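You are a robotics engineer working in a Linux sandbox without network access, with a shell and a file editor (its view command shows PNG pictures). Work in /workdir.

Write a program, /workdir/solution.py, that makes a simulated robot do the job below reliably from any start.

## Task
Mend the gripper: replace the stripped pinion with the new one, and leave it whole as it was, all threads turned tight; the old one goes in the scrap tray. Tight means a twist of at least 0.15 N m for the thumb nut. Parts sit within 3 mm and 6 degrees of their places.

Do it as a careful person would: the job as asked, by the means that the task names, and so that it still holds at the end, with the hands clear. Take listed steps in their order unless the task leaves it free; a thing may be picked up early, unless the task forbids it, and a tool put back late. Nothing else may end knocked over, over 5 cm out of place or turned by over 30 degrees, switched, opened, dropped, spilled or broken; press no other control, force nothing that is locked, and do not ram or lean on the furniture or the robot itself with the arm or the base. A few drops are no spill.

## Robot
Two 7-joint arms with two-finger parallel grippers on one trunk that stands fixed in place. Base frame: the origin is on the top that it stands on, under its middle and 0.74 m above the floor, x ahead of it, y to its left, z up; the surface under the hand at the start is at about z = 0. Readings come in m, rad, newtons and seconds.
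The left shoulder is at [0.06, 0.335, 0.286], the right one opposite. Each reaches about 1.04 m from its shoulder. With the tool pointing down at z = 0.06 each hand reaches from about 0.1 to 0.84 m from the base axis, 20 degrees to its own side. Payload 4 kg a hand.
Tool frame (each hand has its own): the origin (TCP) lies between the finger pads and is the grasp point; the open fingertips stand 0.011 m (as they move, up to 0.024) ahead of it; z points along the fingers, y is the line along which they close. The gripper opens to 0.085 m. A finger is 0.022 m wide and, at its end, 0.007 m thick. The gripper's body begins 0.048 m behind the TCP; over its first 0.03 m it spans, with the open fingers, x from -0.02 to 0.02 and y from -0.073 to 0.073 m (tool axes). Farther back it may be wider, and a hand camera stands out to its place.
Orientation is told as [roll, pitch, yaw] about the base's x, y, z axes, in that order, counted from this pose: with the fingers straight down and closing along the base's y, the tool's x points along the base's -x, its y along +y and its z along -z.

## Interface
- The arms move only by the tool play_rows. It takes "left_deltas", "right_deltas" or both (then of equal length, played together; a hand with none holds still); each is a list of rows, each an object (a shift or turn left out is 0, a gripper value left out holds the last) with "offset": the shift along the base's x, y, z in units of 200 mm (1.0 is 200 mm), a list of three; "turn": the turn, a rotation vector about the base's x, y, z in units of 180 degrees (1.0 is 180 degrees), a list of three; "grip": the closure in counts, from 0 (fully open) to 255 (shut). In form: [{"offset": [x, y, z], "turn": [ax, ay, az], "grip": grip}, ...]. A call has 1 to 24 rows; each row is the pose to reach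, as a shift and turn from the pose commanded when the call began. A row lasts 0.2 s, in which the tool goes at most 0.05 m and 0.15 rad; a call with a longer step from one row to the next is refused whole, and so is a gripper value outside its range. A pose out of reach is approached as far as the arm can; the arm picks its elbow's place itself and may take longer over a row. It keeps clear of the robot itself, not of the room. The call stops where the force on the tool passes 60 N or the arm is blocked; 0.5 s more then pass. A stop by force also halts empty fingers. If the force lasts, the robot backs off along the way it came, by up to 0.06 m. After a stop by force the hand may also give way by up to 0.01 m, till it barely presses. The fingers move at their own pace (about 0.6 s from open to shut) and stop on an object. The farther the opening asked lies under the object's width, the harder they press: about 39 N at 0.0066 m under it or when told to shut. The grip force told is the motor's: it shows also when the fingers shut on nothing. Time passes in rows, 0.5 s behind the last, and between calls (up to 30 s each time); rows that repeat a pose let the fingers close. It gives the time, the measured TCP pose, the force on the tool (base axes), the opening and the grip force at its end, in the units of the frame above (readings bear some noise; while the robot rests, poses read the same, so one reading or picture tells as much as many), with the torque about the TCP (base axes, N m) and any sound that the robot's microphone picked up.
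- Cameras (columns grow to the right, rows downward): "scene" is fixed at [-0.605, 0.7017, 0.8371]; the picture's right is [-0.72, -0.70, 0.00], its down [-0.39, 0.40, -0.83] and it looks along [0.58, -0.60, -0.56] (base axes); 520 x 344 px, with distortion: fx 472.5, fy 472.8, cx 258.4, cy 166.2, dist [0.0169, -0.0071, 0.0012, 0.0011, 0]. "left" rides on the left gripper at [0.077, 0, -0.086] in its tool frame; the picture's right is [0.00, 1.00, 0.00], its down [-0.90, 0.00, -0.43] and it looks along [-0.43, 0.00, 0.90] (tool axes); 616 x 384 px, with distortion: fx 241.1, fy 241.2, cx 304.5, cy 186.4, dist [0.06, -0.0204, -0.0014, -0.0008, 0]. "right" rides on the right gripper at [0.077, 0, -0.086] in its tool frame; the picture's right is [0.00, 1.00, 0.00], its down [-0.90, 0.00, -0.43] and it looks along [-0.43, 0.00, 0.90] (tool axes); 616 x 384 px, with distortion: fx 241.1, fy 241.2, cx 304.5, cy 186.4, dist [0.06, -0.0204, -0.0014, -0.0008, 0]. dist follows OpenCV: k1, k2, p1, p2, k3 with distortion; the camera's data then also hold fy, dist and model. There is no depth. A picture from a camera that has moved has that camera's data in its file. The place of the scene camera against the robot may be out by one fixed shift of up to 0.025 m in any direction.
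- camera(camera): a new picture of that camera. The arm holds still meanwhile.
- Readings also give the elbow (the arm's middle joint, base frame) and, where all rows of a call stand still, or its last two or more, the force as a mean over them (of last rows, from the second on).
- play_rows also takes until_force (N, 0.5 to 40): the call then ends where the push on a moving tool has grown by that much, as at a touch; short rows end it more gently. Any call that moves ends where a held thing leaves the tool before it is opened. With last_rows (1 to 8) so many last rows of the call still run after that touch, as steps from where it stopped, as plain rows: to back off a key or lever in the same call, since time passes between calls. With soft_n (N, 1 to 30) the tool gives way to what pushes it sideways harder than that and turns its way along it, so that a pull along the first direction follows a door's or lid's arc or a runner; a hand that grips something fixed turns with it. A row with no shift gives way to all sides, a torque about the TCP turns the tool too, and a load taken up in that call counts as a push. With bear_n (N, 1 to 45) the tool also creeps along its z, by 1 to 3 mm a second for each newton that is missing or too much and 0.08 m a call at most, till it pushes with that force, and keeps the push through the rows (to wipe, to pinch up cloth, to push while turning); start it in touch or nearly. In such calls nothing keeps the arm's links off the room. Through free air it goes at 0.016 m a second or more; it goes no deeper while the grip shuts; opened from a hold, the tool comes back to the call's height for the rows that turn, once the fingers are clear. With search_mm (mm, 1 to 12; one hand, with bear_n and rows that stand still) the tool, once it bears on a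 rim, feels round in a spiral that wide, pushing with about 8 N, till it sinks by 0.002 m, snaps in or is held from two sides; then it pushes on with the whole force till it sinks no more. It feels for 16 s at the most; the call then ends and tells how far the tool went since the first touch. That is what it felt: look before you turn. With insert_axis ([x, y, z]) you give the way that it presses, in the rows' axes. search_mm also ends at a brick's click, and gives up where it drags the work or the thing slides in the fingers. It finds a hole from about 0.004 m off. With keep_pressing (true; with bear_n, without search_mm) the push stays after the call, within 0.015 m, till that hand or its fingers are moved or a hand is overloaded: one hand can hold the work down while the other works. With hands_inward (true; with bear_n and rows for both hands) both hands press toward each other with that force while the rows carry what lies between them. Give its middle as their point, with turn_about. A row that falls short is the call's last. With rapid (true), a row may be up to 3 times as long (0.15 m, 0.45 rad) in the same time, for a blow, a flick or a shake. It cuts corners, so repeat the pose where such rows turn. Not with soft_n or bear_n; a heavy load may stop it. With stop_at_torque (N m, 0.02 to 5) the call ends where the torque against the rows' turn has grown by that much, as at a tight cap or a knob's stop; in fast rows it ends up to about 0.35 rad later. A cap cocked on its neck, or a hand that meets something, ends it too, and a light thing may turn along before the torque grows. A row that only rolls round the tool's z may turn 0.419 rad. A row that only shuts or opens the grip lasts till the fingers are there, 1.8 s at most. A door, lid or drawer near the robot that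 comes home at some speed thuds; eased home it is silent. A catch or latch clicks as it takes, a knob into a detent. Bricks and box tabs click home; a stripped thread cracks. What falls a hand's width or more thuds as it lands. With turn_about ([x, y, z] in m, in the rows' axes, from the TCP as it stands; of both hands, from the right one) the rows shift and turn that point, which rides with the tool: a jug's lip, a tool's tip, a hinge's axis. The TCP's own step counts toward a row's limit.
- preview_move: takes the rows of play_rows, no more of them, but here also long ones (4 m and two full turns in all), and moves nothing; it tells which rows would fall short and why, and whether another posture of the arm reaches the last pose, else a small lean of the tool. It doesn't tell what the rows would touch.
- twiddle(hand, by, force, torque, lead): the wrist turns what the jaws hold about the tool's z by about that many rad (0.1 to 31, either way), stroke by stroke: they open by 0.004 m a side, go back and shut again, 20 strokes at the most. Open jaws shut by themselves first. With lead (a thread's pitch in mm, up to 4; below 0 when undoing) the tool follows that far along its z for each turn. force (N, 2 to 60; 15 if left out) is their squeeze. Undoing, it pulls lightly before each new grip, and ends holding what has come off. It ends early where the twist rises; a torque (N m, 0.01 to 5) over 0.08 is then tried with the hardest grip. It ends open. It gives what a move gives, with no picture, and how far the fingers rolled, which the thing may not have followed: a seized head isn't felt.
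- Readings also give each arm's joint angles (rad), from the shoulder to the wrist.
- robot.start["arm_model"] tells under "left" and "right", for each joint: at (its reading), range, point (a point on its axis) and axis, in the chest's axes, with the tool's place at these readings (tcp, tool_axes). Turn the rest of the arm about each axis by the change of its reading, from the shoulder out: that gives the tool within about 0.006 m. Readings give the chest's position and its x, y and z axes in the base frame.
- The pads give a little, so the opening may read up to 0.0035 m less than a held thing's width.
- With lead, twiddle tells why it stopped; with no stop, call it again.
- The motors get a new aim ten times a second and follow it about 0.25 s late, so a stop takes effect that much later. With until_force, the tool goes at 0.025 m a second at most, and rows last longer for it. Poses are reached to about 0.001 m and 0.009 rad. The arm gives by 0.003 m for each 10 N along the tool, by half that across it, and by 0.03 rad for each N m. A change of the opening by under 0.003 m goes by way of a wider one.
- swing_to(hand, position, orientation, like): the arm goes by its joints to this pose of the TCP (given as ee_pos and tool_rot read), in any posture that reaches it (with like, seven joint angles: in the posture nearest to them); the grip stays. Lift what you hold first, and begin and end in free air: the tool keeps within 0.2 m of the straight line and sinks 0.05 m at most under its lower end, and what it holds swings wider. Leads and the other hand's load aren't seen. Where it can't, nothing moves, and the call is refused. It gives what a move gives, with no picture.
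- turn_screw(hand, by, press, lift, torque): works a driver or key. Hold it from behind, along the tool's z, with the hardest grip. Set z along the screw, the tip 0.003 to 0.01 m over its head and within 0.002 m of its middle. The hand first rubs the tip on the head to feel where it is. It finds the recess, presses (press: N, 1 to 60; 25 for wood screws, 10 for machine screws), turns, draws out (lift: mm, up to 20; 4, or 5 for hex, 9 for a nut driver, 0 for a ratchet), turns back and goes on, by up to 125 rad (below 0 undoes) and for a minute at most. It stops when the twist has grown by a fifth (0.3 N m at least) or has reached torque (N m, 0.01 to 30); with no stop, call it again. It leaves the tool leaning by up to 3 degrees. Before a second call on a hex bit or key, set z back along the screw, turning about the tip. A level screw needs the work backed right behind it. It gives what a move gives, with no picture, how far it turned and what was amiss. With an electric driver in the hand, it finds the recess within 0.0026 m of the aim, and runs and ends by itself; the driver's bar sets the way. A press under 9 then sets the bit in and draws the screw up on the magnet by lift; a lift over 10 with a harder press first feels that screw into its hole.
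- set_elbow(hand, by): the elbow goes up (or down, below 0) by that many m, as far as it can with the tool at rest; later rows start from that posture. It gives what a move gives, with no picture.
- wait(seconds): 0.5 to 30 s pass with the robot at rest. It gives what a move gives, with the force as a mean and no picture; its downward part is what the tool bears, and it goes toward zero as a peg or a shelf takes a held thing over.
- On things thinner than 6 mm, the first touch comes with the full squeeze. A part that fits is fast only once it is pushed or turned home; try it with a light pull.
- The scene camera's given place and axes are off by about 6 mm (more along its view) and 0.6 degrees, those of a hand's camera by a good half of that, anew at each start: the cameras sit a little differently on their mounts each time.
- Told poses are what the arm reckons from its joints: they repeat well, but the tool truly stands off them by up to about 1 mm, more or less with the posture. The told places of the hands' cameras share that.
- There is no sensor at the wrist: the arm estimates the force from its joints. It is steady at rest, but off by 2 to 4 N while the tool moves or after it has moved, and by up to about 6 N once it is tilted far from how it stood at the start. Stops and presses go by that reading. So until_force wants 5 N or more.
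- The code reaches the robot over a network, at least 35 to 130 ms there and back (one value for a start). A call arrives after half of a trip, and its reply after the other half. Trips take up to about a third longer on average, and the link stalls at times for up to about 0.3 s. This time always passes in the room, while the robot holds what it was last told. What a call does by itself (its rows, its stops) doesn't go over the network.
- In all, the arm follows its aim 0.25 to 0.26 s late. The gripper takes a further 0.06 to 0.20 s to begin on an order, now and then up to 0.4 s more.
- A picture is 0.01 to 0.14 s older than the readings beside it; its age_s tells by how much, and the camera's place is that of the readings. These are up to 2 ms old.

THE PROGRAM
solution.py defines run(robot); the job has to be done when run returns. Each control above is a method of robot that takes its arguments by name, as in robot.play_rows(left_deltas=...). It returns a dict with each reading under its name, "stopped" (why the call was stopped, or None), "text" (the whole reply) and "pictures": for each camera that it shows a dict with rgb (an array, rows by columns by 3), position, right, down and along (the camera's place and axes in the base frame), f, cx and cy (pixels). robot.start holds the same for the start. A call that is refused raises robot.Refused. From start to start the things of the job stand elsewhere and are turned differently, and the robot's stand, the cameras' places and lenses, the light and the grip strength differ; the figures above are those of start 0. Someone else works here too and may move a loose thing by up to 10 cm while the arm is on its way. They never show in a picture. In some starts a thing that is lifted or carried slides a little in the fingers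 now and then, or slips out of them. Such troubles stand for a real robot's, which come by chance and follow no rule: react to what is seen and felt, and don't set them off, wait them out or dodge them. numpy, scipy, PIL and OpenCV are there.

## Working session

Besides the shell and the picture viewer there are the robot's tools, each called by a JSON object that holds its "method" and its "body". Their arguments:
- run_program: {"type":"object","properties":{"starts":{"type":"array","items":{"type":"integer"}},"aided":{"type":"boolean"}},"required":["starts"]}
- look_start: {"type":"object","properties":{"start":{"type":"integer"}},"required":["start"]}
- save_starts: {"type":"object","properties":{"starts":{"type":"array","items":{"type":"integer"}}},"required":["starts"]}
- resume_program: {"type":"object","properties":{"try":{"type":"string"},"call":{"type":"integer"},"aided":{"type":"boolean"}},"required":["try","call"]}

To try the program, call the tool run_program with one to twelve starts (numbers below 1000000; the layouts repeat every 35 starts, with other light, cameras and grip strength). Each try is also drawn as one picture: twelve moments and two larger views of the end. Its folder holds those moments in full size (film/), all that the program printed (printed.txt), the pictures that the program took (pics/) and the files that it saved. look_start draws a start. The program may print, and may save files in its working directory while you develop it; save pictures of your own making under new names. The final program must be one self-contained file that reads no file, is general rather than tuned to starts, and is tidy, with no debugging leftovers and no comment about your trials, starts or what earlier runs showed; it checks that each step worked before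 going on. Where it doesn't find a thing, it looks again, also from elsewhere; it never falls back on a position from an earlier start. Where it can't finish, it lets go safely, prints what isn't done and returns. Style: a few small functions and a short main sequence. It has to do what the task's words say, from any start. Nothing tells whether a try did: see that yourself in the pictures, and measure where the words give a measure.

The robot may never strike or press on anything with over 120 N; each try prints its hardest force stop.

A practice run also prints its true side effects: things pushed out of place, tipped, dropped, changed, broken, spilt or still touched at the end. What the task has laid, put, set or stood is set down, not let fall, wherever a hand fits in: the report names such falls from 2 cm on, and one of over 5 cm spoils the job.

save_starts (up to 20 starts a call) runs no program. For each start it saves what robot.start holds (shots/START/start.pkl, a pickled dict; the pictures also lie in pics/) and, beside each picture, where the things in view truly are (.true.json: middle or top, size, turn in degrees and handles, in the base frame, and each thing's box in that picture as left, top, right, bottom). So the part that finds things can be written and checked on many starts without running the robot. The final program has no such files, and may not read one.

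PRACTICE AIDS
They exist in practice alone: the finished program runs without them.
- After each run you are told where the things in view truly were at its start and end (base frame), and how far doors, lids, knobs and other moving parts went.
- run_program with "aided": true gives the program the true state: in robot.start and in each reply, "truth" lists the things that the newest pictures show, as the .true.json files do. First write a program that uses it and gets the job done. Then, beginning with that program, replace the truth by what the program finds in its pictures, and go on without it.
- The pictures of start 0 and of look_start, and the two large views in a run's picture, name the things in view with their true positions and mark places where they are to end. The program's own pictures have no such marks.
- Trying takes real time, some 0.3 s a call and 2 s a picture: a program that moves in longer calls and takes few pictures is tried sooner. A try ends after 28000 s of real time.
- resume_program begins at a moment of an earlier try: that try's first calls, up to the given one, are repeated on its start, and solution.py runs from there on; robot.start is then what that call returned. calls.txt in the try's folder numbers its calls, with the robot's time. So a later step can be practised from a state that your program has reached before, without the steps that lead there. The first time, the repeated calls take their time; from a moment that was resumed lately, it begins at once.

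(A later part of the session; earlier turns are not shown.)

```bash
cd /workdir && cat build.sh && wc -l src/*.py && cat src/a_base.py src/b_shapes.py src/c_vision.py
```

```text
#!/bin/bash
cd /workdir
if [ "$1" = final ]; then cat src/[a-y]_*.py | grep -v '^ *note(' > solution.py; else cat src/[a-z]_*.py > solution.py; fi
python3 -m py_compile solution.py && python3 -m pyflakes solution.py 2>/dev/null; wc -l solution.py
   77 src/a_base.py
   93 src/b_shapes.py
  199 src/c_vision.py
  116 src/d_room.py
  153 src/e_kin.py
  208 src/f_arm.py
  136 src/g_plan.py
  191 src/h_bench.py
  236 src/i_job.py
   67 src/z_debug.py
 1476 total
"""Replace the stripped pinion of a small rack-and-pinion gripper with the new one.

Lengths are in metres and angles in radians, in the robot's base frame unless said otherwise.
"""
import copy
from collections import namedtuple
from itertools import chain

import cv2
import numpy as np
from scipy.spatial.transform import Rotation

X, Y, Z = np.eye(3)
TOOL_DOWN = np.diag([-1.0, 1.0, -1.0])


class Setback(Exception):
    """A step did not work out."""


class Pose(namedtuple("Pose", "p R")):
    """A place p and the matrix R whose columns are the axes."""

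    def __matmul__(self, other):
        return Pose(self.at(other.p), self.R @ other.R)

    def at(self, local):
        return self.p + np.asarray(local) @ self.R.T

    def inverse(self):
        return Pose(-self.p @ self.R, self.R.T)

    def shifted(self, by):
        return Pose(self.p + by, self.R)

    def turned(self, by):
        return Pose(self.p, spin(by) @ self.R)

    def nudged(self, step):
        return self.shifted(step[:3]).turned(step[3:])

    def towards(self, other, share):
        return self.nudged(share * self.step_to(other))

    def step_to(self, other):
        return np.r_[other.p - self.p, Rotation.from_matrix(other.R @ self.R.T).as_rotvec()]

    @property
    def yaw(self):
        return np.arctan2(self.R[1, 0] - self.R[0, 1], self.R[0, 0] + self.R[1, 1])


def spin(vector):
    return Rotation.from_rotvec(vector).as_matrix()


def upright(p, yaw=0.0):
    return Pose(np.array(p, float), spin(yaw * Z))


def length(vectors):
    return np.linalg.norm(vectors, axis=-1)


def unit(vectors):
    return vectors / (length(vectors)[..., None] + 1e-12)


def wrapped(angle, period=2 * np.pi):
    return (angle + period / 2) % period - period / 2


def fingertip(opening):
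    """How far the fingertips stand ahead of the TCP."""
    return np.sqrt(0.0571 ** 2 - (opening / 2 - 0.0049) ** 2) - 0.0333


# ------------------------------------------------------------------ outlines of the things

# Points along an outline: on the upper and the lower rim of its wall, with the wall's normal.
Outline = namedtuple("Outline", "upper lower normal")


def joined(*outlines):
    return Outline(*map(np.concatenate, zip(*outlines)))


def wall(corners, low, high, gap=2.5):
    """The outline along corners (mm), which run anticlockwise round the material."""
    pieces = []
    for a, b in zip(corners, corners[1:]):
        a, b = np.r_[a, 0.0], np.r_[b, 0.0]
        count = max(1, round(length(b - a) / gap))
        points = a + (np.arange(count)[:, None] + 0.5) / count * (b - a)
        normals = np.tile(unit(np.cross(b - a, Z)), (count, 1))
        pieces.append(Outline((points + high * Z) / 1000, (points + low * Z) / 1000, normals))
    return joined(*pieces)


def box(x, y, low, high, gap=2.5):
    return wall([(-x, -y), (x, -y), (x, y), (-x, y), (-x, -y)], low, high, gap)


def ring(radius, low, high, count=36):
    """The outline of a cylinder (mm); that of a hole if the radius is negative."""
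    angles = np.arange(count) * 2 * np.pi / count
    normals = np.c_[np.cos(angles), np.sin(angles), np.zeros(count)]
    return Outline((radius * normals + high * Z) / 1000, (radius * normals + low * Z) / 1000, normals)


def teeth():
    flanks = []
    for k in range(12):
        corners = np.array([(13.5, -2.0), (17.3, -0.7), (17.3, 0.7), (13.5, 2.0)])
        flanks.append(wall(list(corners @ spin(k * np.pi / 6 * Z)[:2, :2].T), 10, 10, gap=2))
    return joined(*flanks)


def pads(opening):
    """The edges of the finger pads that the hand's camera sees against the background."""
    tip, near, far, pieces = fingertip(opening) + 0.0006, 0.0087, -0.0107, []
    for side in (-1, 1):
        inner, outer = side * opening / 2, side * (opening / 2 + 0.0082)
        for a, b, normal, count in (
                ((near, inner + side * 0.0025, tip), (near, outer - side * 0.001, tip), Z, 14),
                ((near - 0.004, inner, tip), (far + 0.004, inner, tip), -side * Y, 14),
                ((far, inner, tip - 0.004), (far, inner, tip - 0.033), -side * Y, 24),
                ((near, outer, tip - 0.001), (near, outer, tip - 0.006), side * Y, 8)):
            points = np.linspace(a, b, count)
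            pieces.append(Outline(points, points, np.tile(normal, (count, 1))))
    return joined(*pieces)


# The gripper's frame lies on the table under the axle; its racks slide along x and point to -y.
BODY = joined(wall([(-70.2, 25), (-70.2, -50.15), (-58, -50.15)], 0, 20),
              wall([(58, -50.15), (70.2, -50.15), (70.2, 25)], 0, 20),
              wall([(70.2, 26), (70.2, 34.25), (28, 34.25)], 0, 31.3),
              wall([(-28, 34.25), (-70.2, 34.25), (-70.2, 26)], 0, 31.3))
LONG_RACK = wall([(-55, 25), (-55, -48), (-27, -48), (-27, -97), (-17, -97), (-17, -38), (-44.5, -38),
                  (-44.5, 18)], 20, 30, gap=4)
SHORT_RACK = wall([(44.5, -26), (44.5, -38), (17, -38), (17, -97), (27, -97), (27, -48), (55, -48),
                   (55, -18)], 20, 30, gap=4)

# A part is gripped across `width`, with the fingertips `tips` over its underside and opened to
# `opening` beforehand; it fits in a box of half-lengths size[0], size[1] and of height size[2].
Grip = namedtuple("Grip", "width tips opening size")
# A thing shows as a patch of `colour` of radius `patch` about its point `heart`, lies within
# `radius`, looks the same after a turn by `period`, and has a rough and a fine set of outlines.
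# A part also has a grip and a seat in the gripper.
Thing = namedtuple("Thing", "name colour heart patch radius period rough fine grip seat", defaults=(None, None))
GRIPPER = Thing("gripper", "red", (0, -0.035, 0.03), 0.06, 0.1, 2 * np.pi,
                [("red", joined(LONG_RACK, SHORT_RACK)), ("pale", BODY)], [("neutral", BODY)])
TRAY = Thing("scrap tray", "yellow", (0, 0, 0.015), 0.045, 0.085, np.pi,
             [("yellow", box(64, 49, 0, 30, gap=6))], [("yellow", box(64, 49, 0, 30, gap=6))])
COVER = Thing("cover", "teal", (0, 0, 0.009), 0.022, 0.05, np.pi,
              [("teal", box(43, 23, 0, 9))], [("teal", box(43, 23, 0, 9, gap=1.5))],
              Grip(0.0456, 0.0022, 0.062, (0.043, 0.023, 0.009)), (0, 0, 0.031))
NUTS = [Thing(name, "dark", (0, 0, 0.008), 0.011, 0.017, 0.0, [("dark", ring(12, 0, 14))],
              [("dim", ring(11.7, 14, 14)), ("lit", ring(-2.4, 14, 14, 24))],
              Grip(0.0238, 0.006, 0.042, (0.012, 0.012, 0.014)), (x, 0, 0.04))
        for name, x in (("first thumb nut", -0.027), ("second thumb nut", 0.027))]
OLD_PINION, NEW_PINION = (
    Thing(name, colour, (0, 0, 0.012), 0.014, 0.022, period, [(colour, ring(15, 2, 14))],
          [("pale", rim), ("pale", ring(-2.9, 24, 24))],
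          Grip(0.0181, 0.012, 0.04, (0.0175, 0.0175, 0.024)), (0, 0, 0.02))
    for name, colour, period, rim in (("old pinion", "tan", 0.0, ring(8.9, 24, 24)),
                                      ("new pinion", "pale", np.pi / 6, teeth())))
PARTS = {part.name: part for part in (COVER, *NUTS, OLD_PINION, NEW_PINION)}


# ------------------------------------------------------------------ pictures

# Colours once a picture is balanced on the table's blue, and the mixes of red, green and blue
# in which each kind of thing stands out from what lies round it.
COLOURS = {"table": (0.42, 0.655, 0.945), "pale": (1.0, 1.0, 1.0), "red": (0.95, 0.3, 0.23),
           "teal": (0.45, 0.66, 0.8), "yellow": (1.1, 0.88, 0.16), "tan": (0.75, 0.6, 0.33)}
MIXES = {"pale": (1.8, 0, -0.8), "red": (1.3, -1.3, 0), "teal": (0, 9.0, -6.24), "yellow": (0, 1, -1),
         "tan": (1.2, 0, -1.2), "dark": (-0.6, -0.6, -0.6)}
LOG_MIXES = {"dim": (0, 0, -0.6), "lit": (0.6, 0, 0), "neutral": (0.8, 0, -0.6)}


class View:
    """A picture with its camera, whose pose may be in `doubt` by so many metres."""

    def __init__(self, picture, doubt=0.0):
        axes = np.column_stack([picture[k] for k in ("right", "down", "along")])
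        self.told = Pose(np.array(picture["position"], float), Rotation.from_matrix(axes).as_matrix())
        self.camera, self.doubt = self.told, doubt
        self.focal = np.array([picture["f"], picture["fy"]])
        self.centre = np.array([picture["cx"], picture["cy"]])
        self.dist = picture["dist"]
        rgb = np.asarray(picture["rgb"], np.float32)
        blue = rgb[(rgb[..., 2] > 1.5 * rgb[..., 0] + 10) & (rgb[..., 2] > 1.2 * rgb[..., 1])]
        table = np.median(blue, axis=0) if len(blue) > 1500 else np.array([77, 119, 168])
        self.rgb = (rgb * COLOURS["table"] / table).astype(np.float32)
        self.open = np.ones(rgb.shape[:2], np.float32)
        self.labels = self._labels()

    def _labels(self):
        rgb = cv2.GaussianBlur(self.rgb, (0, 0), 0.8)
        total = rgb.sum(2, keepdims=True) + 1e-3
        apart = [length(rgb / total - np.array(c) / sum(c)) for c in COLOURS.values()]
        return np.where(total[..., 0] < 0.7, len(COLOURS), np.argmin(apart, axis=0))

    def mask(self, colour):
        return (self.labels == [*COLOURS, "dark"].index(colour)).astype(np.float32)

    def mix(self, colour):
        if colour in LOG_MIXES:
            return np.log(self.rgb + 0.04) @ np.float32(LOG_MIXES[colour])
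        return self.rgb @ np.float32(MIXES[colour])

    def pixels(self, points):
        local = (points - self.camera.p) @ self.camera.R
        flat = np.clip(local[..., :2] / np.maximum(local[..., 2:], 1e-3), -1.6, 1.6)
        x, y = flat[..., 0], flat[..., 1]
        k1, k2, p1, p2, k3 = self.dist
        r = x * x + y * y
        scale = 1 + r * (k1 + r * (k2 + r * k3))
        bent = np.stack([x * scale + 2 * p1 * x * y + p2 * (r + 2 * x * x),
                         y * scale + 2 * p2 * x * y + p1 * (r + 2 * y * y)], -1)
        return self.centre + self.focal * bent

    def read(self, image, points):
        """The image's values where a two-dimensional array of points shows."""
        return cv2.remap(image, self.pixels(points).astype(np.float32), None, cv2.INTER_LINEAR)

    def hide(self, points):
        """Leave out the part of the picture that a convex body with these corners covers."""
        cv2.fillConvexPoly(self.open, cv2.convexHull(np.int32(self.pixels(points).round())), 0)

    def pixel_size(self, point):
        return length(point - self.camera.p) / self.focal[0]


def silhouette(view, outline, pose):
    """Of each wall the rim that bounds the thing in this view."""
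    facing = np.sum((pose.inverse().at(view.camera.p) - outline.upper) * outline.normal, axis=1) > 0
    return np.where(facing[:, None], outline.lower, outline.upper)


def edge_steps(view, image, outline, pose, reach):
    """A function that gives, for steps away from the pose, how the image drops across each edge."""
    points, normals = silhouette(view, outline, pose) @ pose.R.T, outline.normal @ pose.R.T
    shown = view.read(view.open, (pose.p + points)[None])[0] > 0.99
    points, normals = points[shown], normals[shown] * reach
    image = cv2.GaussianBlur(image, (0, 0), max(0.7, 0.5 * reach / view.pixel_size(pose.p)))

    def drops(steps):
        if len(points) == 0:
            return np.zeros((len(steps), 0))
        turns, places = spin(steps[:, 3:]).transpose(0, 2, 1), pose.p + steps[:, None, :3]
        inner, outer = (view.read(image, places + (points + side * normals) @ turns) for side in (-1, 1))
        return inner - outer
    return drops


def climb(score, spread, first=160, count=160, rounds=9):
    """The step of highest score, by drawing ever closer samples round the best ones."""
    random = np.random.default_rng(0)
    tries = random.uniform(-1, 1, (first, len(spread))) * spread
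    mean = tries[np.argmax(score(tries))]
    scatter = np.diag(spread) * (20 / first) ** (1 / np.count_nonzero(spread))
    for _ in range(rounds):
        tries = mean + random.standard_normal((count, len(scatter))) @ scatter
        best = tries[np.argsort(-score(tries))[:count // 8]]
        mean, scatter = best.mean(0), (best - mean) / np.sqrt(len(best))
    return mean


def fit(view, outlines, pose, spread, reaches=(2.5, 1.4, 0.8)):
    """Pull coloured outlines onto the picture's edges.

    `spread` bounds the shifts and turns to try, and `reaches` are in pixels. Gives the pose and
    the share of the outlines that found an edge.
    """
    spread, first = np.array(spread, float), 2500
    lever = np.mean(length(joined(*[outline for _, outline in outlines]).upper[:, :2]))
    for reach in np.array(reaches) * view.pixel_size(pose.p):
        edges = [edge_steps(view, view.mix(colour), outline, pose, reach) for colour, outline in outlines]

        def drops(steps):
            return np.hstack([edge(steps) for edge in edges])
        step = climb(lambda steps: drops(steps).sum(1), spread, first)
        pose = pose.nudged(step)
        spread, first = np.minimum(spread, reach / np.repeat([1, lever], 3)), 160
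    found = drops(step[None])[0] > 0.12
    return pose, found.sum() / max(len(found), 0.3 * sum(len(o.upper) for _, o in outlines))


def on_table(shift, turn):
    """The spread of poses of a thing that stands on the table."""
    return (shift, shift, 0, 0, 0, turn)


CELL = 0.004
GROUND = np.dstack([*np.meshgrid(np.arange(-0.5, 0.9, CELL), np.arange(-0.9, 0.9, CELL)), np.zeros((450, 350))])


def from_above(view, colour, height=0.0):
    """Where a level plane shows the colour, cell by cell."""
    return view.read(view.mask(colour) * view.open, GROUND + height * Z)


def average(image, inner, outer):
    """The mean of a map over a ring round each cell."""
    span = np.arange(-int(outer / CELL), int(outer / CELL) + 1) * CELL
    away = np.hypot(*np.meshgrid(span, span))
    kernel = ((away >= inner) & (away <= outer)).astype(np.float32)
    return cv2.filter2D(image, -1, kernel / kernel.sum())


def patches(view, thing, allowed, most=3):
    """The places that look most like the thing, with their strength."""
    colour, table = (from_above(view, c, thing.heart[2]) for c in (thing.colour, "table"))
    rim = thing.radius + 0.003, thing.radius + 0.015
    heat = (average(colour, 0, thing.patch) - average(colour, *rim)) * (0.2 + average(table, *rim)) * allowed
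    for _ in range(most):
        place, strength = GROUND.reshape(-1, 3)[heat.argmax()], heat.max()
        if strength < 0.08:
            return
        yield place, strength
        heat[length(GROUND - place) < thing.radius] = 0


def sightings(views, thing, allowed):
    """Poses at which the pictures show the thing, the most convincing first."""
    found = []
    for view in views:
        for place, strength in patches(view, thing, allowed):
            turns = np.arange(0, thing.period, 0.8) if thing.period > 1 else [0.0]
            starts = [upright(place, yaw) @ upright((0, -thing.heart[1], 0)) for yaw in turns]
            spread = on_table(0.4 * thing.patch, 0.45 * (thing.period > 1))
            reach = max(1.5, 0.003 / view.pixel_size(place))
            pose, share = max((fit(view, thing.rough, start, spread, (reach,)) for start in starts),
                              key=lambda result: result[1])
            if share > 0.6:
                found.append((share * strength / (view.pixel_size(place) + view.doubt), pose))
    support = [sum(w for w, other in found if length(other.p - pose.p) < 0.035) + weight for weight, pose in found]
    return [found[k][1] for k in np.argsort(support)[::-1]]


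def top_shows(view, thing, pose):
    """How much of the top of a part at this pose has the part's colour in the picture."""
    points = pose.at(ring(360 * thing.grip.width, 0, 1000 * thing.grip.size[2]).upper)[None]
    shown = view.read(view.open, points)
    return np.sum(shown * view.read(view.mask(thing.colour), points)) / max(shown.sum(), 9)


def pin_down(view, thing, pose):
    """The exact pose of a thing that stands about there, or None if the picture does not show it."""
    turn = min(thing.period / 2, 0.1 if thing.period > 1 else 1)
    pose, share = fit(view, thing.fine, pose, on_table(0.005, turn))
    if share > 0.7 and (not thing.grip or top_shows(view, thing, pose) > 0.4):
        return pose
    return None


def spot(view, thing, guess, allowed):
    """The thing's pose in a close picture, where it was thought to be or not far from there."""
    pose = pin_down(view, thing, guess)
    if pose is None:
        others = sightings([view], thing, allowed * (length(GROUND - guess.p) < 0.2))
        pose = next(filter(None, (pin_down(view, thing, other) for other in others)), None)
    if pose and thing.period:
        pose = upright(pose.p, guess.yaw + wrapped(pose.yaw - guess.yaw, thing.period))
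    return pose
```

```bash
cd /workdir && cat src/d_room.py src/e_kin.py src/f_arm.py src/g_plan.py
```

```text
# ------------------------------------------------------------------ the room

# Opposite corners of blocks that cover the gripper and the tray.
BLOCKS = {GRIPPER.name: [((-0.07, -0.05, -1), (0.07, 0.034, 0.031)), ((-0.043, -0.023, 0), (0.043, 0.023, 0.054)),
                         ((-0.027, -0.097, -1), (0.027, 0, 0.03)), ((-0.025, 0, -1), (0.025, 0.063, 0.05))],
          TRAY.name: [((-0.065, -0.05, -1), (0.065, 0.05, 0.03))]}


def column_gap(points, x, y, radius, top):
    out, up = length(points[..., :2] - (x, y)) - radius, points[..., 2] - top
    return np.hypot(np.maximum(out, 0), np.maximum(up, 0)) + np.minimum(np.maximum(out, up), 0)


def block_gap(points, low, high):
    out = np.maximum(low - points, points - high)
    return length(np.maximum(out, 0)) + np.minimum(out.max(-1), 0)


def robot_gaps(points):
    """Distances to the robot's mast and to the bases of its arms."""
    mast = np.minimum.reduce([column_gap(points, 0, 0, 0.025, 1.2), column_gap(points, 0, 0, 0.047, 0.1),
                              block_gap(points, (-0.11, -0.035, 0.09), (0.07, 0.035, 0.135))])
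    return [mast] + [column_gap(points, 0.06, y, 0.048, 0.335) for y in (-0.33, 0.33)]


def find_leaflet(views, free, work):
    """The leaflet's pose: a sheet with red drawings that faces the work and leans back from it."""
    face = np.array([(x, -0.0965 + 0.51 * z, z) for x in np.linspace(-0.195, 0.195, 7) for z in (0.012, 0.1, 0.2)])
    under = np.array([(x, y, 0) for x in np.linspace(-0.2, 0.2, 9) for y in (-0.085, -0.03)])
    around = np.array([(x, -0.11, 0) for x in np.linspace(-0.2, 0.2, 12)]
                      + [(x, y, 0) for x in (-0.225, 0.225) for y in (-0.09, -0.06, -0.03)])
    free = cv2.GaussianBlur(free.astype(np.float32), (0, 0), 1.5)
    maps = [(view, view.open * view.mask("pale"), view.open * cv2.GaussianBlur(view.mask("red"), (0, 0), 12))
            for view in views]

    def score(poses):
        turns = spin(poses[:, 2:] * Z).transpose(0, 2, 1)
        sheet, *ground = (poses[:, None] * (1, 1, 0) + points @ turns for points in (face, under, around))
        seen, pale, red = np.sum([[view.read(image, sheet).mean(1) for image in (view.open, *images)]
                                  for view, *images in maps], axis=0) + [[0.3], [0], [0]]
        inside, outside = (cv2.remap(free, np.float32((g - GROUND[0, 0])[..., :2] / CELL), None,
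                                     cv2.INTER_LINEAR).mean(1) for g in ground)
        facing = np.sum((poses * (1, 1, 0) - work) * turns[:, 1], axis=1) > 0
        return facing * pale / seen * np.minimum(red / seen / 0.04, 1) * (outside - 3 * inside)

    slope = np.dstack(np.gradient(cv2.GaussianBlur(free, (0, 0), 4))[::-1])
    rim = np.abs(free - 0.5) < 0.15
    back = -unit(slope[rim])
    poses = np.c_[GROUND[rim][:, :2] + 0.0965 * back, np.arctan2(-back[:, 0], back[:, 1])]
    poses = np.array([start + climb(lambda steps: score(start + steps), np.array([0.06, 0.06, 0.2]), 400)
                      for start in poses[np.argsort(-score(poses))[:240:20]]])
    best = poses[score(poses).argmax()]
    return upright([*best[:2], 0], best[2]) if score(poses).max() > 0.03 else None


class Room:
    """Where the table is free, what stands on it, and the wall behind it."""

    def __init__(self):
        self.free = np.zeros(GROUND.shape[:2], bool)
        self.leaflet = self.wall = None
        self.places, self.astray, self.refused = {}, {}, []

    def learn(self, views):
        for view in views:
            if not view.doubt:
                table = (from_above(view, "table") > 0.5).astype(np.uint8)
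                self.free |= cv2.morphologyEx(table, cv2.MORPH_OPEN, np.ones((5, 5))) > 0
        if GRIPPER.name in self.places and not self.leaflet:
            self.leaflet = find_leaflet(views, self.free, self.places[GRIPPER.name].p)
        if self.leaflet:
            table = GROUND[cv2.erode(self.free.astype(np.uint8), np.ones((11, 11))) > 0]
            backs = [spin(turn * Z) @ self.leaflet.R[:, 1] for turn in np.arange(-0.45, 0.45, 0.02)]
            back = min(backs, key=lambda way: np.ptp(table @ way))
            self.wall = back, max((table @ back).max() + 0.05, self.leaflet.p @ back + 0.12)

    def gaps(self, points):
        """Distances to everything tall."""
        gaps = robot_gaps(points)
        if self.leaflet:
            local = self.leaflet.inverse().at(points)
            slope = (local - (0, -0.0965, 0)) @ (0, -0.891, 0.454)
            gaps.append(np.maximum(block_gap(local, (-0.22, -0.1, -1), (0.22, 0.1, 0.27)), slope - 0.005))
            gaps.append(self.wall[1] - points @ self.wall[0])
        return gaps

    def low_gaps(self, points):
        """Distances to the table, the gripper and the tray."""
        gaps = [points[..., 2]]
        for name, blocks in BLOCKS.items():
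            if name in self.places:
                local = self.places[name].inverse().at(points)
                gaps.append(np.minimum.reduce([block_gap(local, *block) for block in blocks]))
        return gaps

    def clutter_gaps(self, points, skip):
        """Distances to all that is known to stand on the table, but for the part named."""
        gaps = [*self.gaps(points), *self.low_gaps(points)[1:]]
        for name, pose in self.places.items():
            if name != skip and name in PARTS:
                size = np.array(PARTS[name].grip.size)
                gaps.append(block_gap(pose.inverse().at(points), -size, size))
        return np.minimum.reduce(gaps)

    def room_at(self, skip):
        """For each cell, how far it is to anything that stands on the table or to the table's edge."""
        room = cv2.distanceTransform(self.free.astype(np.uint8), cv2.DIST_L2, 5) * CELL
        return np.minimum.reduce([room, *self.gaps(GROUND + 0.04 * Z), self.clutter_gaps(GROUND, skip)])

    def possible(self, thing):
        """The cells at which the thing may stand."""
        if thing.grip:
            return self.clutter_gaps(GROUND + 0.005 * Z, thing.name) > 0.006
        return np.minimum.reduce(self.gaps(GROUND + 0.015 * Z)) > 0.02


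# ------------------------------------------------------------------ the arms' postures

SIDES = {"left": 1.0, "right": -1.0}
SHOULDER, UPPER_ARM, FOREARM, HAND = np.array([0.06, 0.335, 0.286]), 0.4208, 0.3143, 0.3095
MAST = np.zeros(3)
JOINT_LIMITS = np.array([3.05, 2.19, 3.05, 2.53, 3.05, 2.04, 3.05])
SWIVELS = np.linspace(-1.35, 1.35, 19)
HALF_TURN = np.diag([-1.0, -1.0, 1.0])
# Balls (x, y, z, radius) in the tool's frame that cover the hand; the first is the fingers' end.
HAND_BALLS = np.array([(0, 0, 0.012, 0.026), (0, 0.042, -0.05, 0.028), (0, -0.042, -0.05, 0.028),
                       (0.077, 0, -0.095, 0.028), (0.055, 0, -0.165, 0.03), (-0.045, 0, -0.085, 0.025),
                       *[(0, 0, -z, 0.046) for z in (0.1, 0.15, 0.2, 0.255, 0.31)]])
RADII = np.r_[HAND_BALLS[:, 3], np.full(13, 0.046)]


def zyz_angles(turns, flip_beyond):
    first, last = np.arctan2(turns[:, 1, 2], turns[:, 0, 2]), np.arctan2(turns[:, 2, 1], -turns[:, 2, 0])
    angles = np.c_[first, np.arccos(np.clip(turns[:, 2, 2], -1, 1)), last]
    flip = np.any(np.abs(angles) > flip_beyond, axis=1, keepdims=True)
    return np.where(flip, wrapped(angles * (1, -1, 1) + (np.pi, 0, np.pi)), angles)


def postures(hand, tool):
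    """Joint angles that reach the pose, one row for each swivel of the elbow; None if out of reach."""
    mirror = np.array([1, SIDES[hand], 1])
    axes = tool.R * np.outer(mirror, mirror)
    reach = tool.p * mirror - HAND * axes[:, 2] - SHOULDER
    span = length(reach)
    if not 0.15 < span < UPPER_ARM + FOREARM - 0.002:
        return None
    ahead = reach / span
    out = unit(np.cross(Z, ahead))
    bend = np.outer(np.cos(SWIVELS), np.cross(ahead, out)) + np.outer(np.sin(SWIVELS), out)
    along = (UPPER_ARM ** 2 - FOREARM ** 2 + span ** 2) / (2 * span)
    elbow = along * ahead + np.sqrt(UPPER_ARM ** 2 - along ** 2) * bend
    upper, fore, hinge = unit(elbow), unit(reach - elbow), np.cross(bend, ahead)
    shoulder = zyz_angles(np.stack([np.cross(hinge, upper), hinge, upper], 2), (9, 9, np.pi / 2))
    wrist = zyz_angles(np.stack([np.cross(hinge, fore), hinge, fore], 1) @ axes @ HALF_TURN, (2.2, 9, 9))
    return np.c_[shoulder * (-1, 1, 1), np.arccos(np.sum(upper * fore, 1)), wrist]


def links(joints):
    """The left arm's upper arm, forearm and tool axes, for each row of joint angles."""
    upper = Rotation.from_euler("ZYZ", joints[:, :3] * (-1, 1, 1)).as_matrix()
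    fore = upper @ spin(joints[:, 3:4] * Y)
    tool = fore @ Rotation.from_euler("ZYZ", joints[:, 4:]).as_matrix() @ HALF_TURN
    return UPPER_ARM * upper[:, None, :, 2], FOREARM * fore[:, None, :, 2], tool


def tool_at(hand, joints):
    mirror = np.array([1, SIDES[hand], 1])
    upper, fore, axes = map(np.squeeze, links(joints[None]))
    return Pose((SHOULDER + upper + fore + HAND * axes[:, 2]) * mirror, axes * np.outer(mirror, mirror))


def balls(hand, joints):
    """The middles of the balls that cover hand and arm, for each row of joint angles."""
    upper, fore, tool = links(joints)
    points = np.hstack([upper + fore + (HAND_BALLS[:, :3] + HAND * Z) @ tool.transpose(0, 2, 1),
                        upper + fore * np.linspace(0, 0.85, 7)[:, None], upper * np.linspace(0.4, 0.9, 6)[:, None]])
    return (SHOULDER + points) * (1, SIDES[hand], 1)


def strains(room, hand, joints):
    """How near each posture is to obstacles and joint limits: each that is met adds one."""
    points = balls(hand, joints)
    other_arm = column_gap(points, SHOULDER[0], -SIDES[hand] * SHOULDER[1], 0.05, 0.76)
    gaps = [(gap - RADII).min(1) / 0.016 for gap in (*room.gaps(points), other_arm)]
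    gaps += [(gap - RADII)[:, 1:].min(1) / 0.008 for gap in room.low_gaps(points)]
    slack = np.c_[JOINT_LIMITS - np.abs(joints), joints[:, 3] - 0.1] / 0.11
    return np.exp(-np.maximum(np.c_[np.transpose(gaps), slack], -6)).sum(1)


def best_posture(room, hand, tool):
    """The least strain with which the hand reaches the pose, and the joint angles for it."""
    joints = postures(hand, tool)
    if joints is None:
        return 999.0, None
    cost = strains(room, hand, joints) + 0.1 * SWIVELS ** 2 + 0.025 * joints[:, 6] ** 2
    return cost.min(), joints[cost.argmin()]


def strain(room, hand, *tools):
    return max(best_posture(room, hand, tool)[0] for tool in tools)


def between(start, end, pace, turn_pace):
    """Poses in even steps from just after start to end."""
    step = start.step_to(end)
    count = int(np.ceil(max(length(step[:3]) / pace, length(step[3:]) / turn_pace, 1)))
    return [start.nudged(step * k / count) for k in range(1, count + 1)]


def path_strain(room, hand, corners, limit=999.0):
    worst = 0.0
    for start, end in zip(corners, corners[1:]):
        for tool in between(start, end, 0.04, 0.35):
            worst = max(worst, strain(room, hand, tool))
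            if worst > limit:
                return worst
    return worst


def pointing_down(p, yaw, tilt=0.0):
    """The tool's pose at p; a tilt raises the camera's side of the hand."""
    return Pose(np.array(p, float), spin(yaw * Z) @ spin(tilt * Y) @ TOOL_DOWN)


def heading(tool):
    return np.arctan2(-tool.R[0, 1], tool.R[1, 1])


def facing_out(hand, p, tilt=0.0):
    """The pose at p, pointing down, at which the wrist is in the middle of its range."""
    away = p - SHOULDER * (1, SIDES[hand], 1)
    return pointing_down(p, np.arctan2(away[1], away[0]) + np.pi, tilt)


def twist(hand, tool):
    """How far the wrist is wound from the middle of its range."""
    return wrapped(heading(tool) - heading(facing_out(hand, tool.p)))


def azimuth(hand, p):
    """In which direction a place lies from the shoulder: 0 is ahead, and the arm's own side is positive."""
    return np.arctan2(SIDES[hand] * p[1] - SHOULDER[1], p[0] - SHOULDER[0])


def outward(hand, direction, radius):
    """A high pose in that direction from the shoulder."""
    place = SHOULDER * (1, 1, 0) + radius * spin(direction * Z) @ X + 0.42 * Z
    return facing_out(hand, place * (1, SIDES[hand], 1))


def legs(corners, longest):
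    """Postures in steps that turn no joint but the last by more than `longest`."""
    return np.vstack([np.linspace(start, end, int(np.abs(end - start)[:6].max() / longest) + 2)[1:]
                      for start, end in zip(corners, corners[1:])])


def joint_way(room, hand, start, end):
    """The cost of a swing and the postures on its way; the arm tucks itself in where it has to."""
    first, last = (best_posture(room, hand, outward(hand, azimuth(hand, tool_at(hand, joints).p), 0.15))[1]
                   for joints in (start, end))
    ways = [start, end], [start, first, end], [start, last, end], [start, first, last, end]
    cost, way = min(((strains(room, hand, legs(way, 0.1)).max() + 0.08 * len(way), way) for way in ways), key=cost_of)
    return cost, legs(way, 1.2)


def cost_of(option):
    return option[0]


# ------------------------------------------------------------------ moving an arm

HIGH = 0.37        # the TCP's height for swings, over everything on the table
EASY = 0.9         # a strain up to which a pose needs no second thought


def backed(tool, by):
    return tool.shifted(-by * tool.R[:, 2])


def corners_of(x, y, z):
    return np.array([(a, b, c) for a in x for b in y for c in z])


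class Arm:
    """One arm with its gripper and camera."""

    def __init__(self, robot, hand, room):
        self.robot, self.hand, self.room, self.reply = robot, hand, room, robot.start
        self.pose = self.measured()
        self.held = None
        self.mounts, self.lens, self.view = [], None, None

    def reading(self, name):
        return self.reply[f"{self.hand}_{name}"]

    def measured(self):
        turn = Rotation.from_euler("xyz", self.reading("tool_rot")).as_matrix()
        return Pose(np.array(self.reading("ee_pos")), turn @ TOOL_DOWN)

    @property
    def opening(self):
        return self.reading("gripper_width")

    @property
    def joints(self):
        return np.array(self.reading("joint angles"))

    @property
    def wound(self):
        """The wrist's twist, which may be over half a turn."""
        joint = -SIDES[self.hand] * self.joints[6]
        return joint + wrapped(twist(self.hand, self.pose) - joint)

    def call(self, control, aim=None, **arguments):
        """Run a control and keep track of the commanded pose. Gives the reason of a stop, if any."""
        try:
            self.reply = getattr(self.robot, control)(**arguments)
        except self.robot.Refused as refusal:
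            raise Setback(f"{control} was refused: {refusal}")
        stop = self.reply["stopped"] or next((key for key in self.reply if "out of reach" in key), "")
        self.pose = self.measured()
        if aim and not stop and length(aim.p - self.pose.p) < 0.002:
            self.pose = aim.towards(self.pose, 0.25)
        return stop

    def rows(self, tools):
        steps = [self.pose.step_to(tool) for tool in tools]
        return [{"offset": list(step[:3] / 0.2), "turn": list(step[3:] / np.pi)} for step in steps]

    def play(self, tools, closure=None, **options):
        rows = [row if closure is None else dict(row, grip=closure) for row in self.rows(tools)]
        stop = self.call("play_rows", tools[-1], **{f"{self.hand}_deltas": rows}, **options)
        self.check_hold()
        return stop

    def check_hold(self):
        if self.held and self.opening < self.held.thing.grip.width - 0.005:
            name, self.held = self.held.thing.name, None
            self.room.astray[name] = self.pose.p * (1, 1, 0)
            raise Setback(f"the {name} slipped out of the fingers")

    def move(self, *corners, pace=0.04):
        tools = [tool for start, end in zip((self.pose, *corners), corners)
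                 for tool in between(start, end, pace, 0.13)]
        for first in range(0, len(tools), 24):
            stop = self.play(tools[first:first + 24])
            if stop:
                raise Setback(f"the {self.hand} arm was stopped: {stop}")

    def feel(self, goal, force=6):
        """Go to the goal slowly, or until the tool meets something. Gives the distance left."""
        way = unit(goal.p - self.pose.p)
        self.play(between(self.pose, goal, 0.005, 0.1)[:24], until_force=force)
        return (goal.p - self.pose.p) @ way

    def roll_to(self, tool):
        """Spin the wrist on the spot to the heading of a pose nearby, and go there."""
        angle = twist(self.hand, tool) - self.wound
        self.play([self.pose.turned(turn * Z) for turn in np.linspace(0, angle, int(abs(angle) / 0.38) + 2)[1:]])
        self.move(tool)

    def open(self, width):
        self.held = None
        self.play([self.pose], closure=int(np.clip(round(255 * (1 - width / 0.085)), 0, 255)))

    def shut_on(self, thing):
        self.play([self.pose], closure=255)
        if abs(self.opening - thing.grip.width) > 0.003:
            raise Setback(f"the fingers missed the {thing.name}")

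    def grasp(self, hold):
        self.shut_on(hold.thing)
        self.held = hold

    def reaches(self, corners):
        reply = self.robot.preview_move(**{f"{self.hand}_deltas": self.rows(corners)})
        return not any("would fall short" in key for key in reply)

    def routes(self, goal):
        """Ways to the goal that do not wind the wrist past its end, the short ones first."""
        ends = np.array([(*tool.p, np.arcsin(tool.R[2, 0]), twist(self.hand, tool)) for tool in (self.pose, goal)])
        ends[0, 4] = self.wound
        if np.ptp(ends[:, 4]) < 2.2:
            yield [goal]
        ends[:, 2] = ends[:, 2].max()
        shifts = corners_of(*[(0, -0.06, 0.06, -0.13, 0.13)] * 2, (0, 0.06, 0.14))
        for shift in sorted(shifts, key=lambda shift: length(shift * (1, 1, 3))):
            for share in 1.0, 0.3:
                yield [facing_out(self.hand, via[:3] + shift, via[3]).turned(share * via[4] * Z)
                       for via in np.linspace(*ends, 4)[1:3]] + [goal]

    def travel(self, goal):
        """Go to a pose clear of the table: low and direct if possible, else over the top."""
        limit = max(EASY, strain(self.room, self.hand, self.pose, goal) + 0.3)
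        if self.pose.p[2] < HIGH - 0.03:
            clear = (route for route in self.routes(goal)
                     if path_strain(self.room, self.hand, [self.pose, *route], limit) <= limit)
            for _, route in zip(range(6), clear):
                if self.reaches(route):
                    return self.move(*route, pace=0.03 if self.held else 0.04)
        self.swing(self.perch(goal), best_posture(self.room, self.hand, goal)[1])
        if not self.reaches([goal]):
            self.room.refused.append((self.hand, goal))
            raise Setback(f"the {self.hand} arm cannot reach {goal.p.round(2)}")
        self.move(goal)

    def perch(self, tool):
        """A high pose with a clear straight way to this one."""
        best, least = None, np.inf
        for shift in corners_of(*[(0, -0.08, 0.08, -0.17, 0.17)] * 2, [max(0, HIGH - tool.p[2])]):
            for high in (tool.shifted(shift), pointing_down(tool.p + shift, heading(tool))):
                extra = 2 * length(shift[:2])
                cost = extra + strain(self.room, self.hand, high)
                cost += path_strain(self.room, self.hand, [tool, high], least - cost)
                if cost < least:
                    best, least = high, cost
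        return best

    def swing(self, goal, near=None):
        """Rise, then swing to a high pose, in an easy posture that is not far from `near`."""
        if self.pose.p[2] < HIGH - 0.01:
            self.move(self.perch(self.pose))
        joints = postures(self.hand, goal)
        if joints is None:
            raise Setback(f"the {self.hand} arm cannot reach {goal.p.round(2)}")
        bias = SWIVELS ** 2 if near is None else np.sum((joints - near)[:, [0, 2]] ** 2, axis=1)
        end = joints[np.argmin(strains(self.room, self.hand, joints) + 0.2 * bias)]
        for via in joint_way(self.room, self.hand, self.joints, end)[1][:-1]:
            self.swing_to(tool_at(self.hand, via), via)
        self.swing_to(goal, end)

    def swing_to(self, goal, like):
        angles = Rotation.from_matrix(goal.R @ TOOL_DOWN).as_euler("xyz")
        stop = self.call("swing_to", goal, hand=self.hand, position=list(goal.p), orientation=list(angles),
                         like=list(like))
        self.check_hold()
        if stop:
            raise Setback(f"the {self.hand} arm was stopped: {stop}")

    def look(self):
        self.view = view = View(self.robot.camera(camera=self.hand)["pictures"][self.hand])
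        self.mounts.append(self.measured().inverse() @ view.told)
        view.open[350:] = 0
        self.correct(view)
        return view

    def correct(self, view):
        """Put the camera where the fingers show it to be, and leave the hand out of the picture."""
        if self.lens is None:
            return
        first = self.mounts[0]
        mount = first.nudged(np.mean([first.step_to(mount) for mount in self.mounts], axis=0))
        view.tool = view.told @ mount.inverse()
        view.camera = view.tool @ self.lens
        half, tip = self.opening / 2, fingertip(self.opening)
        for side in (-1, 1):
            pad = corners_of((-0.013, 0.011), side * (half + np.array([-0.001, 0.01])), (tip + 0.002, tip - 0.04))
            links = corners_of((-0.02, 0.02), side * (half + np.array([0, 0.035])), (tip - 0.04, -0.065))
            view.hide(view.tool.at(pad))
            view.hide(view.tool.at(np.vstack([links, [(0.005, side * (half + 0.013), tip)]])))
        if self.held:
            x, y, z = np.array(self.held.thing.grip.size) + 0.002
            view.hide((view.tool @ self.held.tool.inverse()).at(corners_of((-x, x), (-y, y), (-0.002, z))))

    def calibrate(self, views):
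        """Find where the camera sits on the hand from pictures of its open fingers."""
        blend = copy.copy(views[0])
        blend.rgb, blend.camera = np.mean([view.rgb for view in views], axis=0), self.mounts[0]
        blend.open = np.ones_like(blend.open)
        outline = [("dark", pads(self.opening))]
        seen, _ = fit(blend, outline, upright((0, 0, 0)), (0.009, 0.009, 0.012, 0, 0, 0), (3, 1.5))
        seen, share = fit(blend, outline, seen, (0.001, 0.001, 0.001, 0, 0, 0.015), (1.4, 0.8))
        self.lens = seen.inverse() @ self.mounts[0] if share > 0.4 else self.mounts[0]
        for view in views:
            self.correct(view)


# ------------------------------------------------------------------ choosing hand, grip and place

CARRY = 0.06       # how high over the table a part is carried, just clear of the gripper
ANY_TURN = np.arange(12) * np.pi / 6
TILTS = (0.0, 0.25, -0.25, 0.5, -0.5, 0.75, 1.0)

# A way to hold a thing: the tool's pose in the thing's frame, and its tilt.
Hold = namedtuple("Hold", "thing tool tilt")
# A place for a thing, with the turns about the upright that are as good.
Site = namedtuple("Site", "pose turns")
# Who moves a thing, held how, from which pose to which.
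Plan = namedtuple("Plan", "cost hand hold source goal")


def hold_of(thing, yaw=0.0, tilt=0.0):
    corner = -np.clip(tilt / 0.5, -1, 1) * 0.007
    tool = pointing_down(Z * (thing.grip.tips + (0.0105 - abs(corner)) * abs(np.sin(tilt))), yaw, tilt)
    return Hold(thing, tool.shifted(-tool.R @ (corner, 0, fingertip(thing.grip.width))), tilt)


def site_of(thing, pose):
    """Where a part lies, with the turns that change nothing about it."""
    return Site(pose, [0.0] if thing is COVER else ANY_TURN)


def seat_of(room, thing):
    turns = {COVER.name: [0.0]}.get(thing.name, ANY_TURN if thing in NUTS else ANY_TURN[[0, 6]])
    return Site(room.places[GRIPPER.name] @ upright(thing.seat), turns)


def pinch(room, hold, tool):
    """How near the open fingers come to whatever lies round the part."""
    reach, tip = hold.thing.grip.opening / 2 + 0.004, fingertip(hold.thing.grip.opening)
    points = tool.at(corners_of((-0.007, 0.007), (-reach, reach), [tip]))
    return np.exp(min(-(room.clutter_gaps(points, hold.thing.name).min() - 0.004) / 0.002, 2))


def ease(room, site, options):
    """For each hand and hold: the least strain at the site, and the thing's pose that goes with it."""
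    def cost(hand, hold, pose):
        tool = pose @ hold.tool
        refused = sum(hand == h and length(tool.step_to(other) / np.repeat([0.12, 0.4], 3)) < 1
                      for h, other in room.refused)
        cramped = pinch(room, hold, tool) if pose.p[2] < 0.002 else 0
        return strain(room, hand, tool, backed(tool, 0.07)) + 0.4 * abs(hold.tilt) + 2 * refused + cramped

    poses = [site.pose.turned(turn * Z) for turn in site.turns]
    return [min(((cost(hand, hold, pose), pose) for pose in poses), key=cost_of) for hand, hold in options]


def reach_strain(room, hand, place):
    return min(strain(room, hand, facing_out(hand, place).turned(turn * Z)) for turn in (0, -1.2, 1.2))


def detour(room, hand, start, end):
    """What it costs if a part cannot be carried low and straight between two places."""
    way = np.linspace(start, end, 9)[1:-1] * (1, 1, 0) + (CARRY + 0.03) * Z
    return 0.7 * any(reach_strain(room, hand, place) > 2 * EASY for place in way)


def plans(room, thing, source, goals, tilts=TILTS, hands=tuple(SIDES)):
    """For each goal, the best way to move the thing there from its source."""
    options = [(hand, hold_of(thing, yaw, tilt)) for hand in hands for tilt in tilts
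               for yaw in ((0, np.pi) if thing is COVER else (0,))]
    starts = sorted(zip(ease(room, source, options), options), key=lambda pair: pair[0][0])[:6]
    starts, options = zip(*starts)

    def best(goal):
        extra = {hand: detour(room, hand, source.pose.p, goal.pose.p) for hand in hands}
        return min((Plan(max(start[0], end[0]) + 0.2 * (start[0] + end[0]) + extra[hand], hand, hold, start[1], end[1])
                    for (hand, hold), start, end in zip(options, starts, ease(room, goal, options))), key=cost_of)
    return [best(goal) for goal in goals]


def resting_places(room, thing, hand, most=5):
    """Free places near the gripper at which that hand works easily, the best first."""
    gripper = room.places[GRIPPER.name]
    places, space = GROUND[::4, ::4].reshape(-1, 3), room.room_at(thing.name)[::4, ::4].ravel() - thing.radius
    cost = np.exp(-np.maximum(space - 0.01, -0.04) / 0.011) + 5 * length(places - gripper.p)
    near = np.argsort(cost)[:200]
    places, cost = places[near], cost[near]
    cost += [reach_strain(room, hand, place + 0.04 * Z) for place in places]
    cost += azimuth(hand, places.T) < azimuth(hand, MAST)
    found = []
    for place in places[np.argsort(cost)]:
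        if len(found) < most and all(length(place - site.pose.p) > 0.05 for site in found):
            found.append(Site(upright(place, gripper.yaw), ANY_TURN))
    return found


def best_plan(options, source):
    """The plan of least strain, where a short way counts too."""
    return min(options, key=lambda plan: plan.cost + 2 * length(plan.goal.p - source.p))


def look_pose(gripper, turn):
    """From here the hand's camera sees the whole gripper, and the fingers close across its cover."""
    tool = gripper @ pointing_down(0.115 * Z, turn)
    return tool.shifted(-0.033 * tool.R[:, 0])


def stance(room, hand):
    """The strain of working on the gripper with this hand, and from which of its two ends."""
    gripper = room.places[GRIPPER.name]
    return min((strain(room, hand, look_pose(gripper, turn), gripper @ pointing_down(0.055 * Z, turn))
                + max(sweep(room, hand, gripper.at(nut.seat) + 0.028 * Z)[0] for nut in NUTS), turn)
               for turn in (0.0, np.pi))


def sweep(room, hand, place):
    """The easiest sweep of the wrist at this place: its cost, the yaw of its middle and its width."""
    yaws = np.arange(24) * np.pi / 12
    tools = [pointing_down(place, yaw) for yaw in yaws]
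    each = np.array([strain(room, hand, tool) + 3 * max(abs(twist(hand, tool)) - 2.1, 0) for tool in tools])
    options = []
    for half, extra in (6, 0.0), (4, 0.3), (3, 0.6):
        worst = np.max([np.roll(each, k) for k in range(-half, half + 1)], axis=0)
        options.append((worst.min() + extra, yaws[worst.argmin()], half * 0.5))
    return min(options)


def rest_pose(room, hand, joints):
    """Where an idle arm waits: out to its side, as far as the room allows."""
    def cost(direction):
        there, posture = best_posture(room, hand, outward(hand, direction, 0.28))
        return there + joint_way(room, hand, joints, posture)[0] + 0.5 * abs(direction - np.pi / 2)
    return outward(hand, min(np.arange(-1.2, 2.5, 0.2), key=cost), 0.28)


def viewpoint(room, hand, place):
    """The strain of an easy pose near a place in the air, and that pose."""
    return min(((strain(room, hand, tool) + 4 * length(tool.p - place), tool)
                for shift in corners_of(*[(0, -0.07, 0.07)] * 2, [0]) for turn in (0, -1.2, 1.2)
                for tool in [facing_out(hand, place + shift).turned(turn * Z)]), key=cost_of)
```

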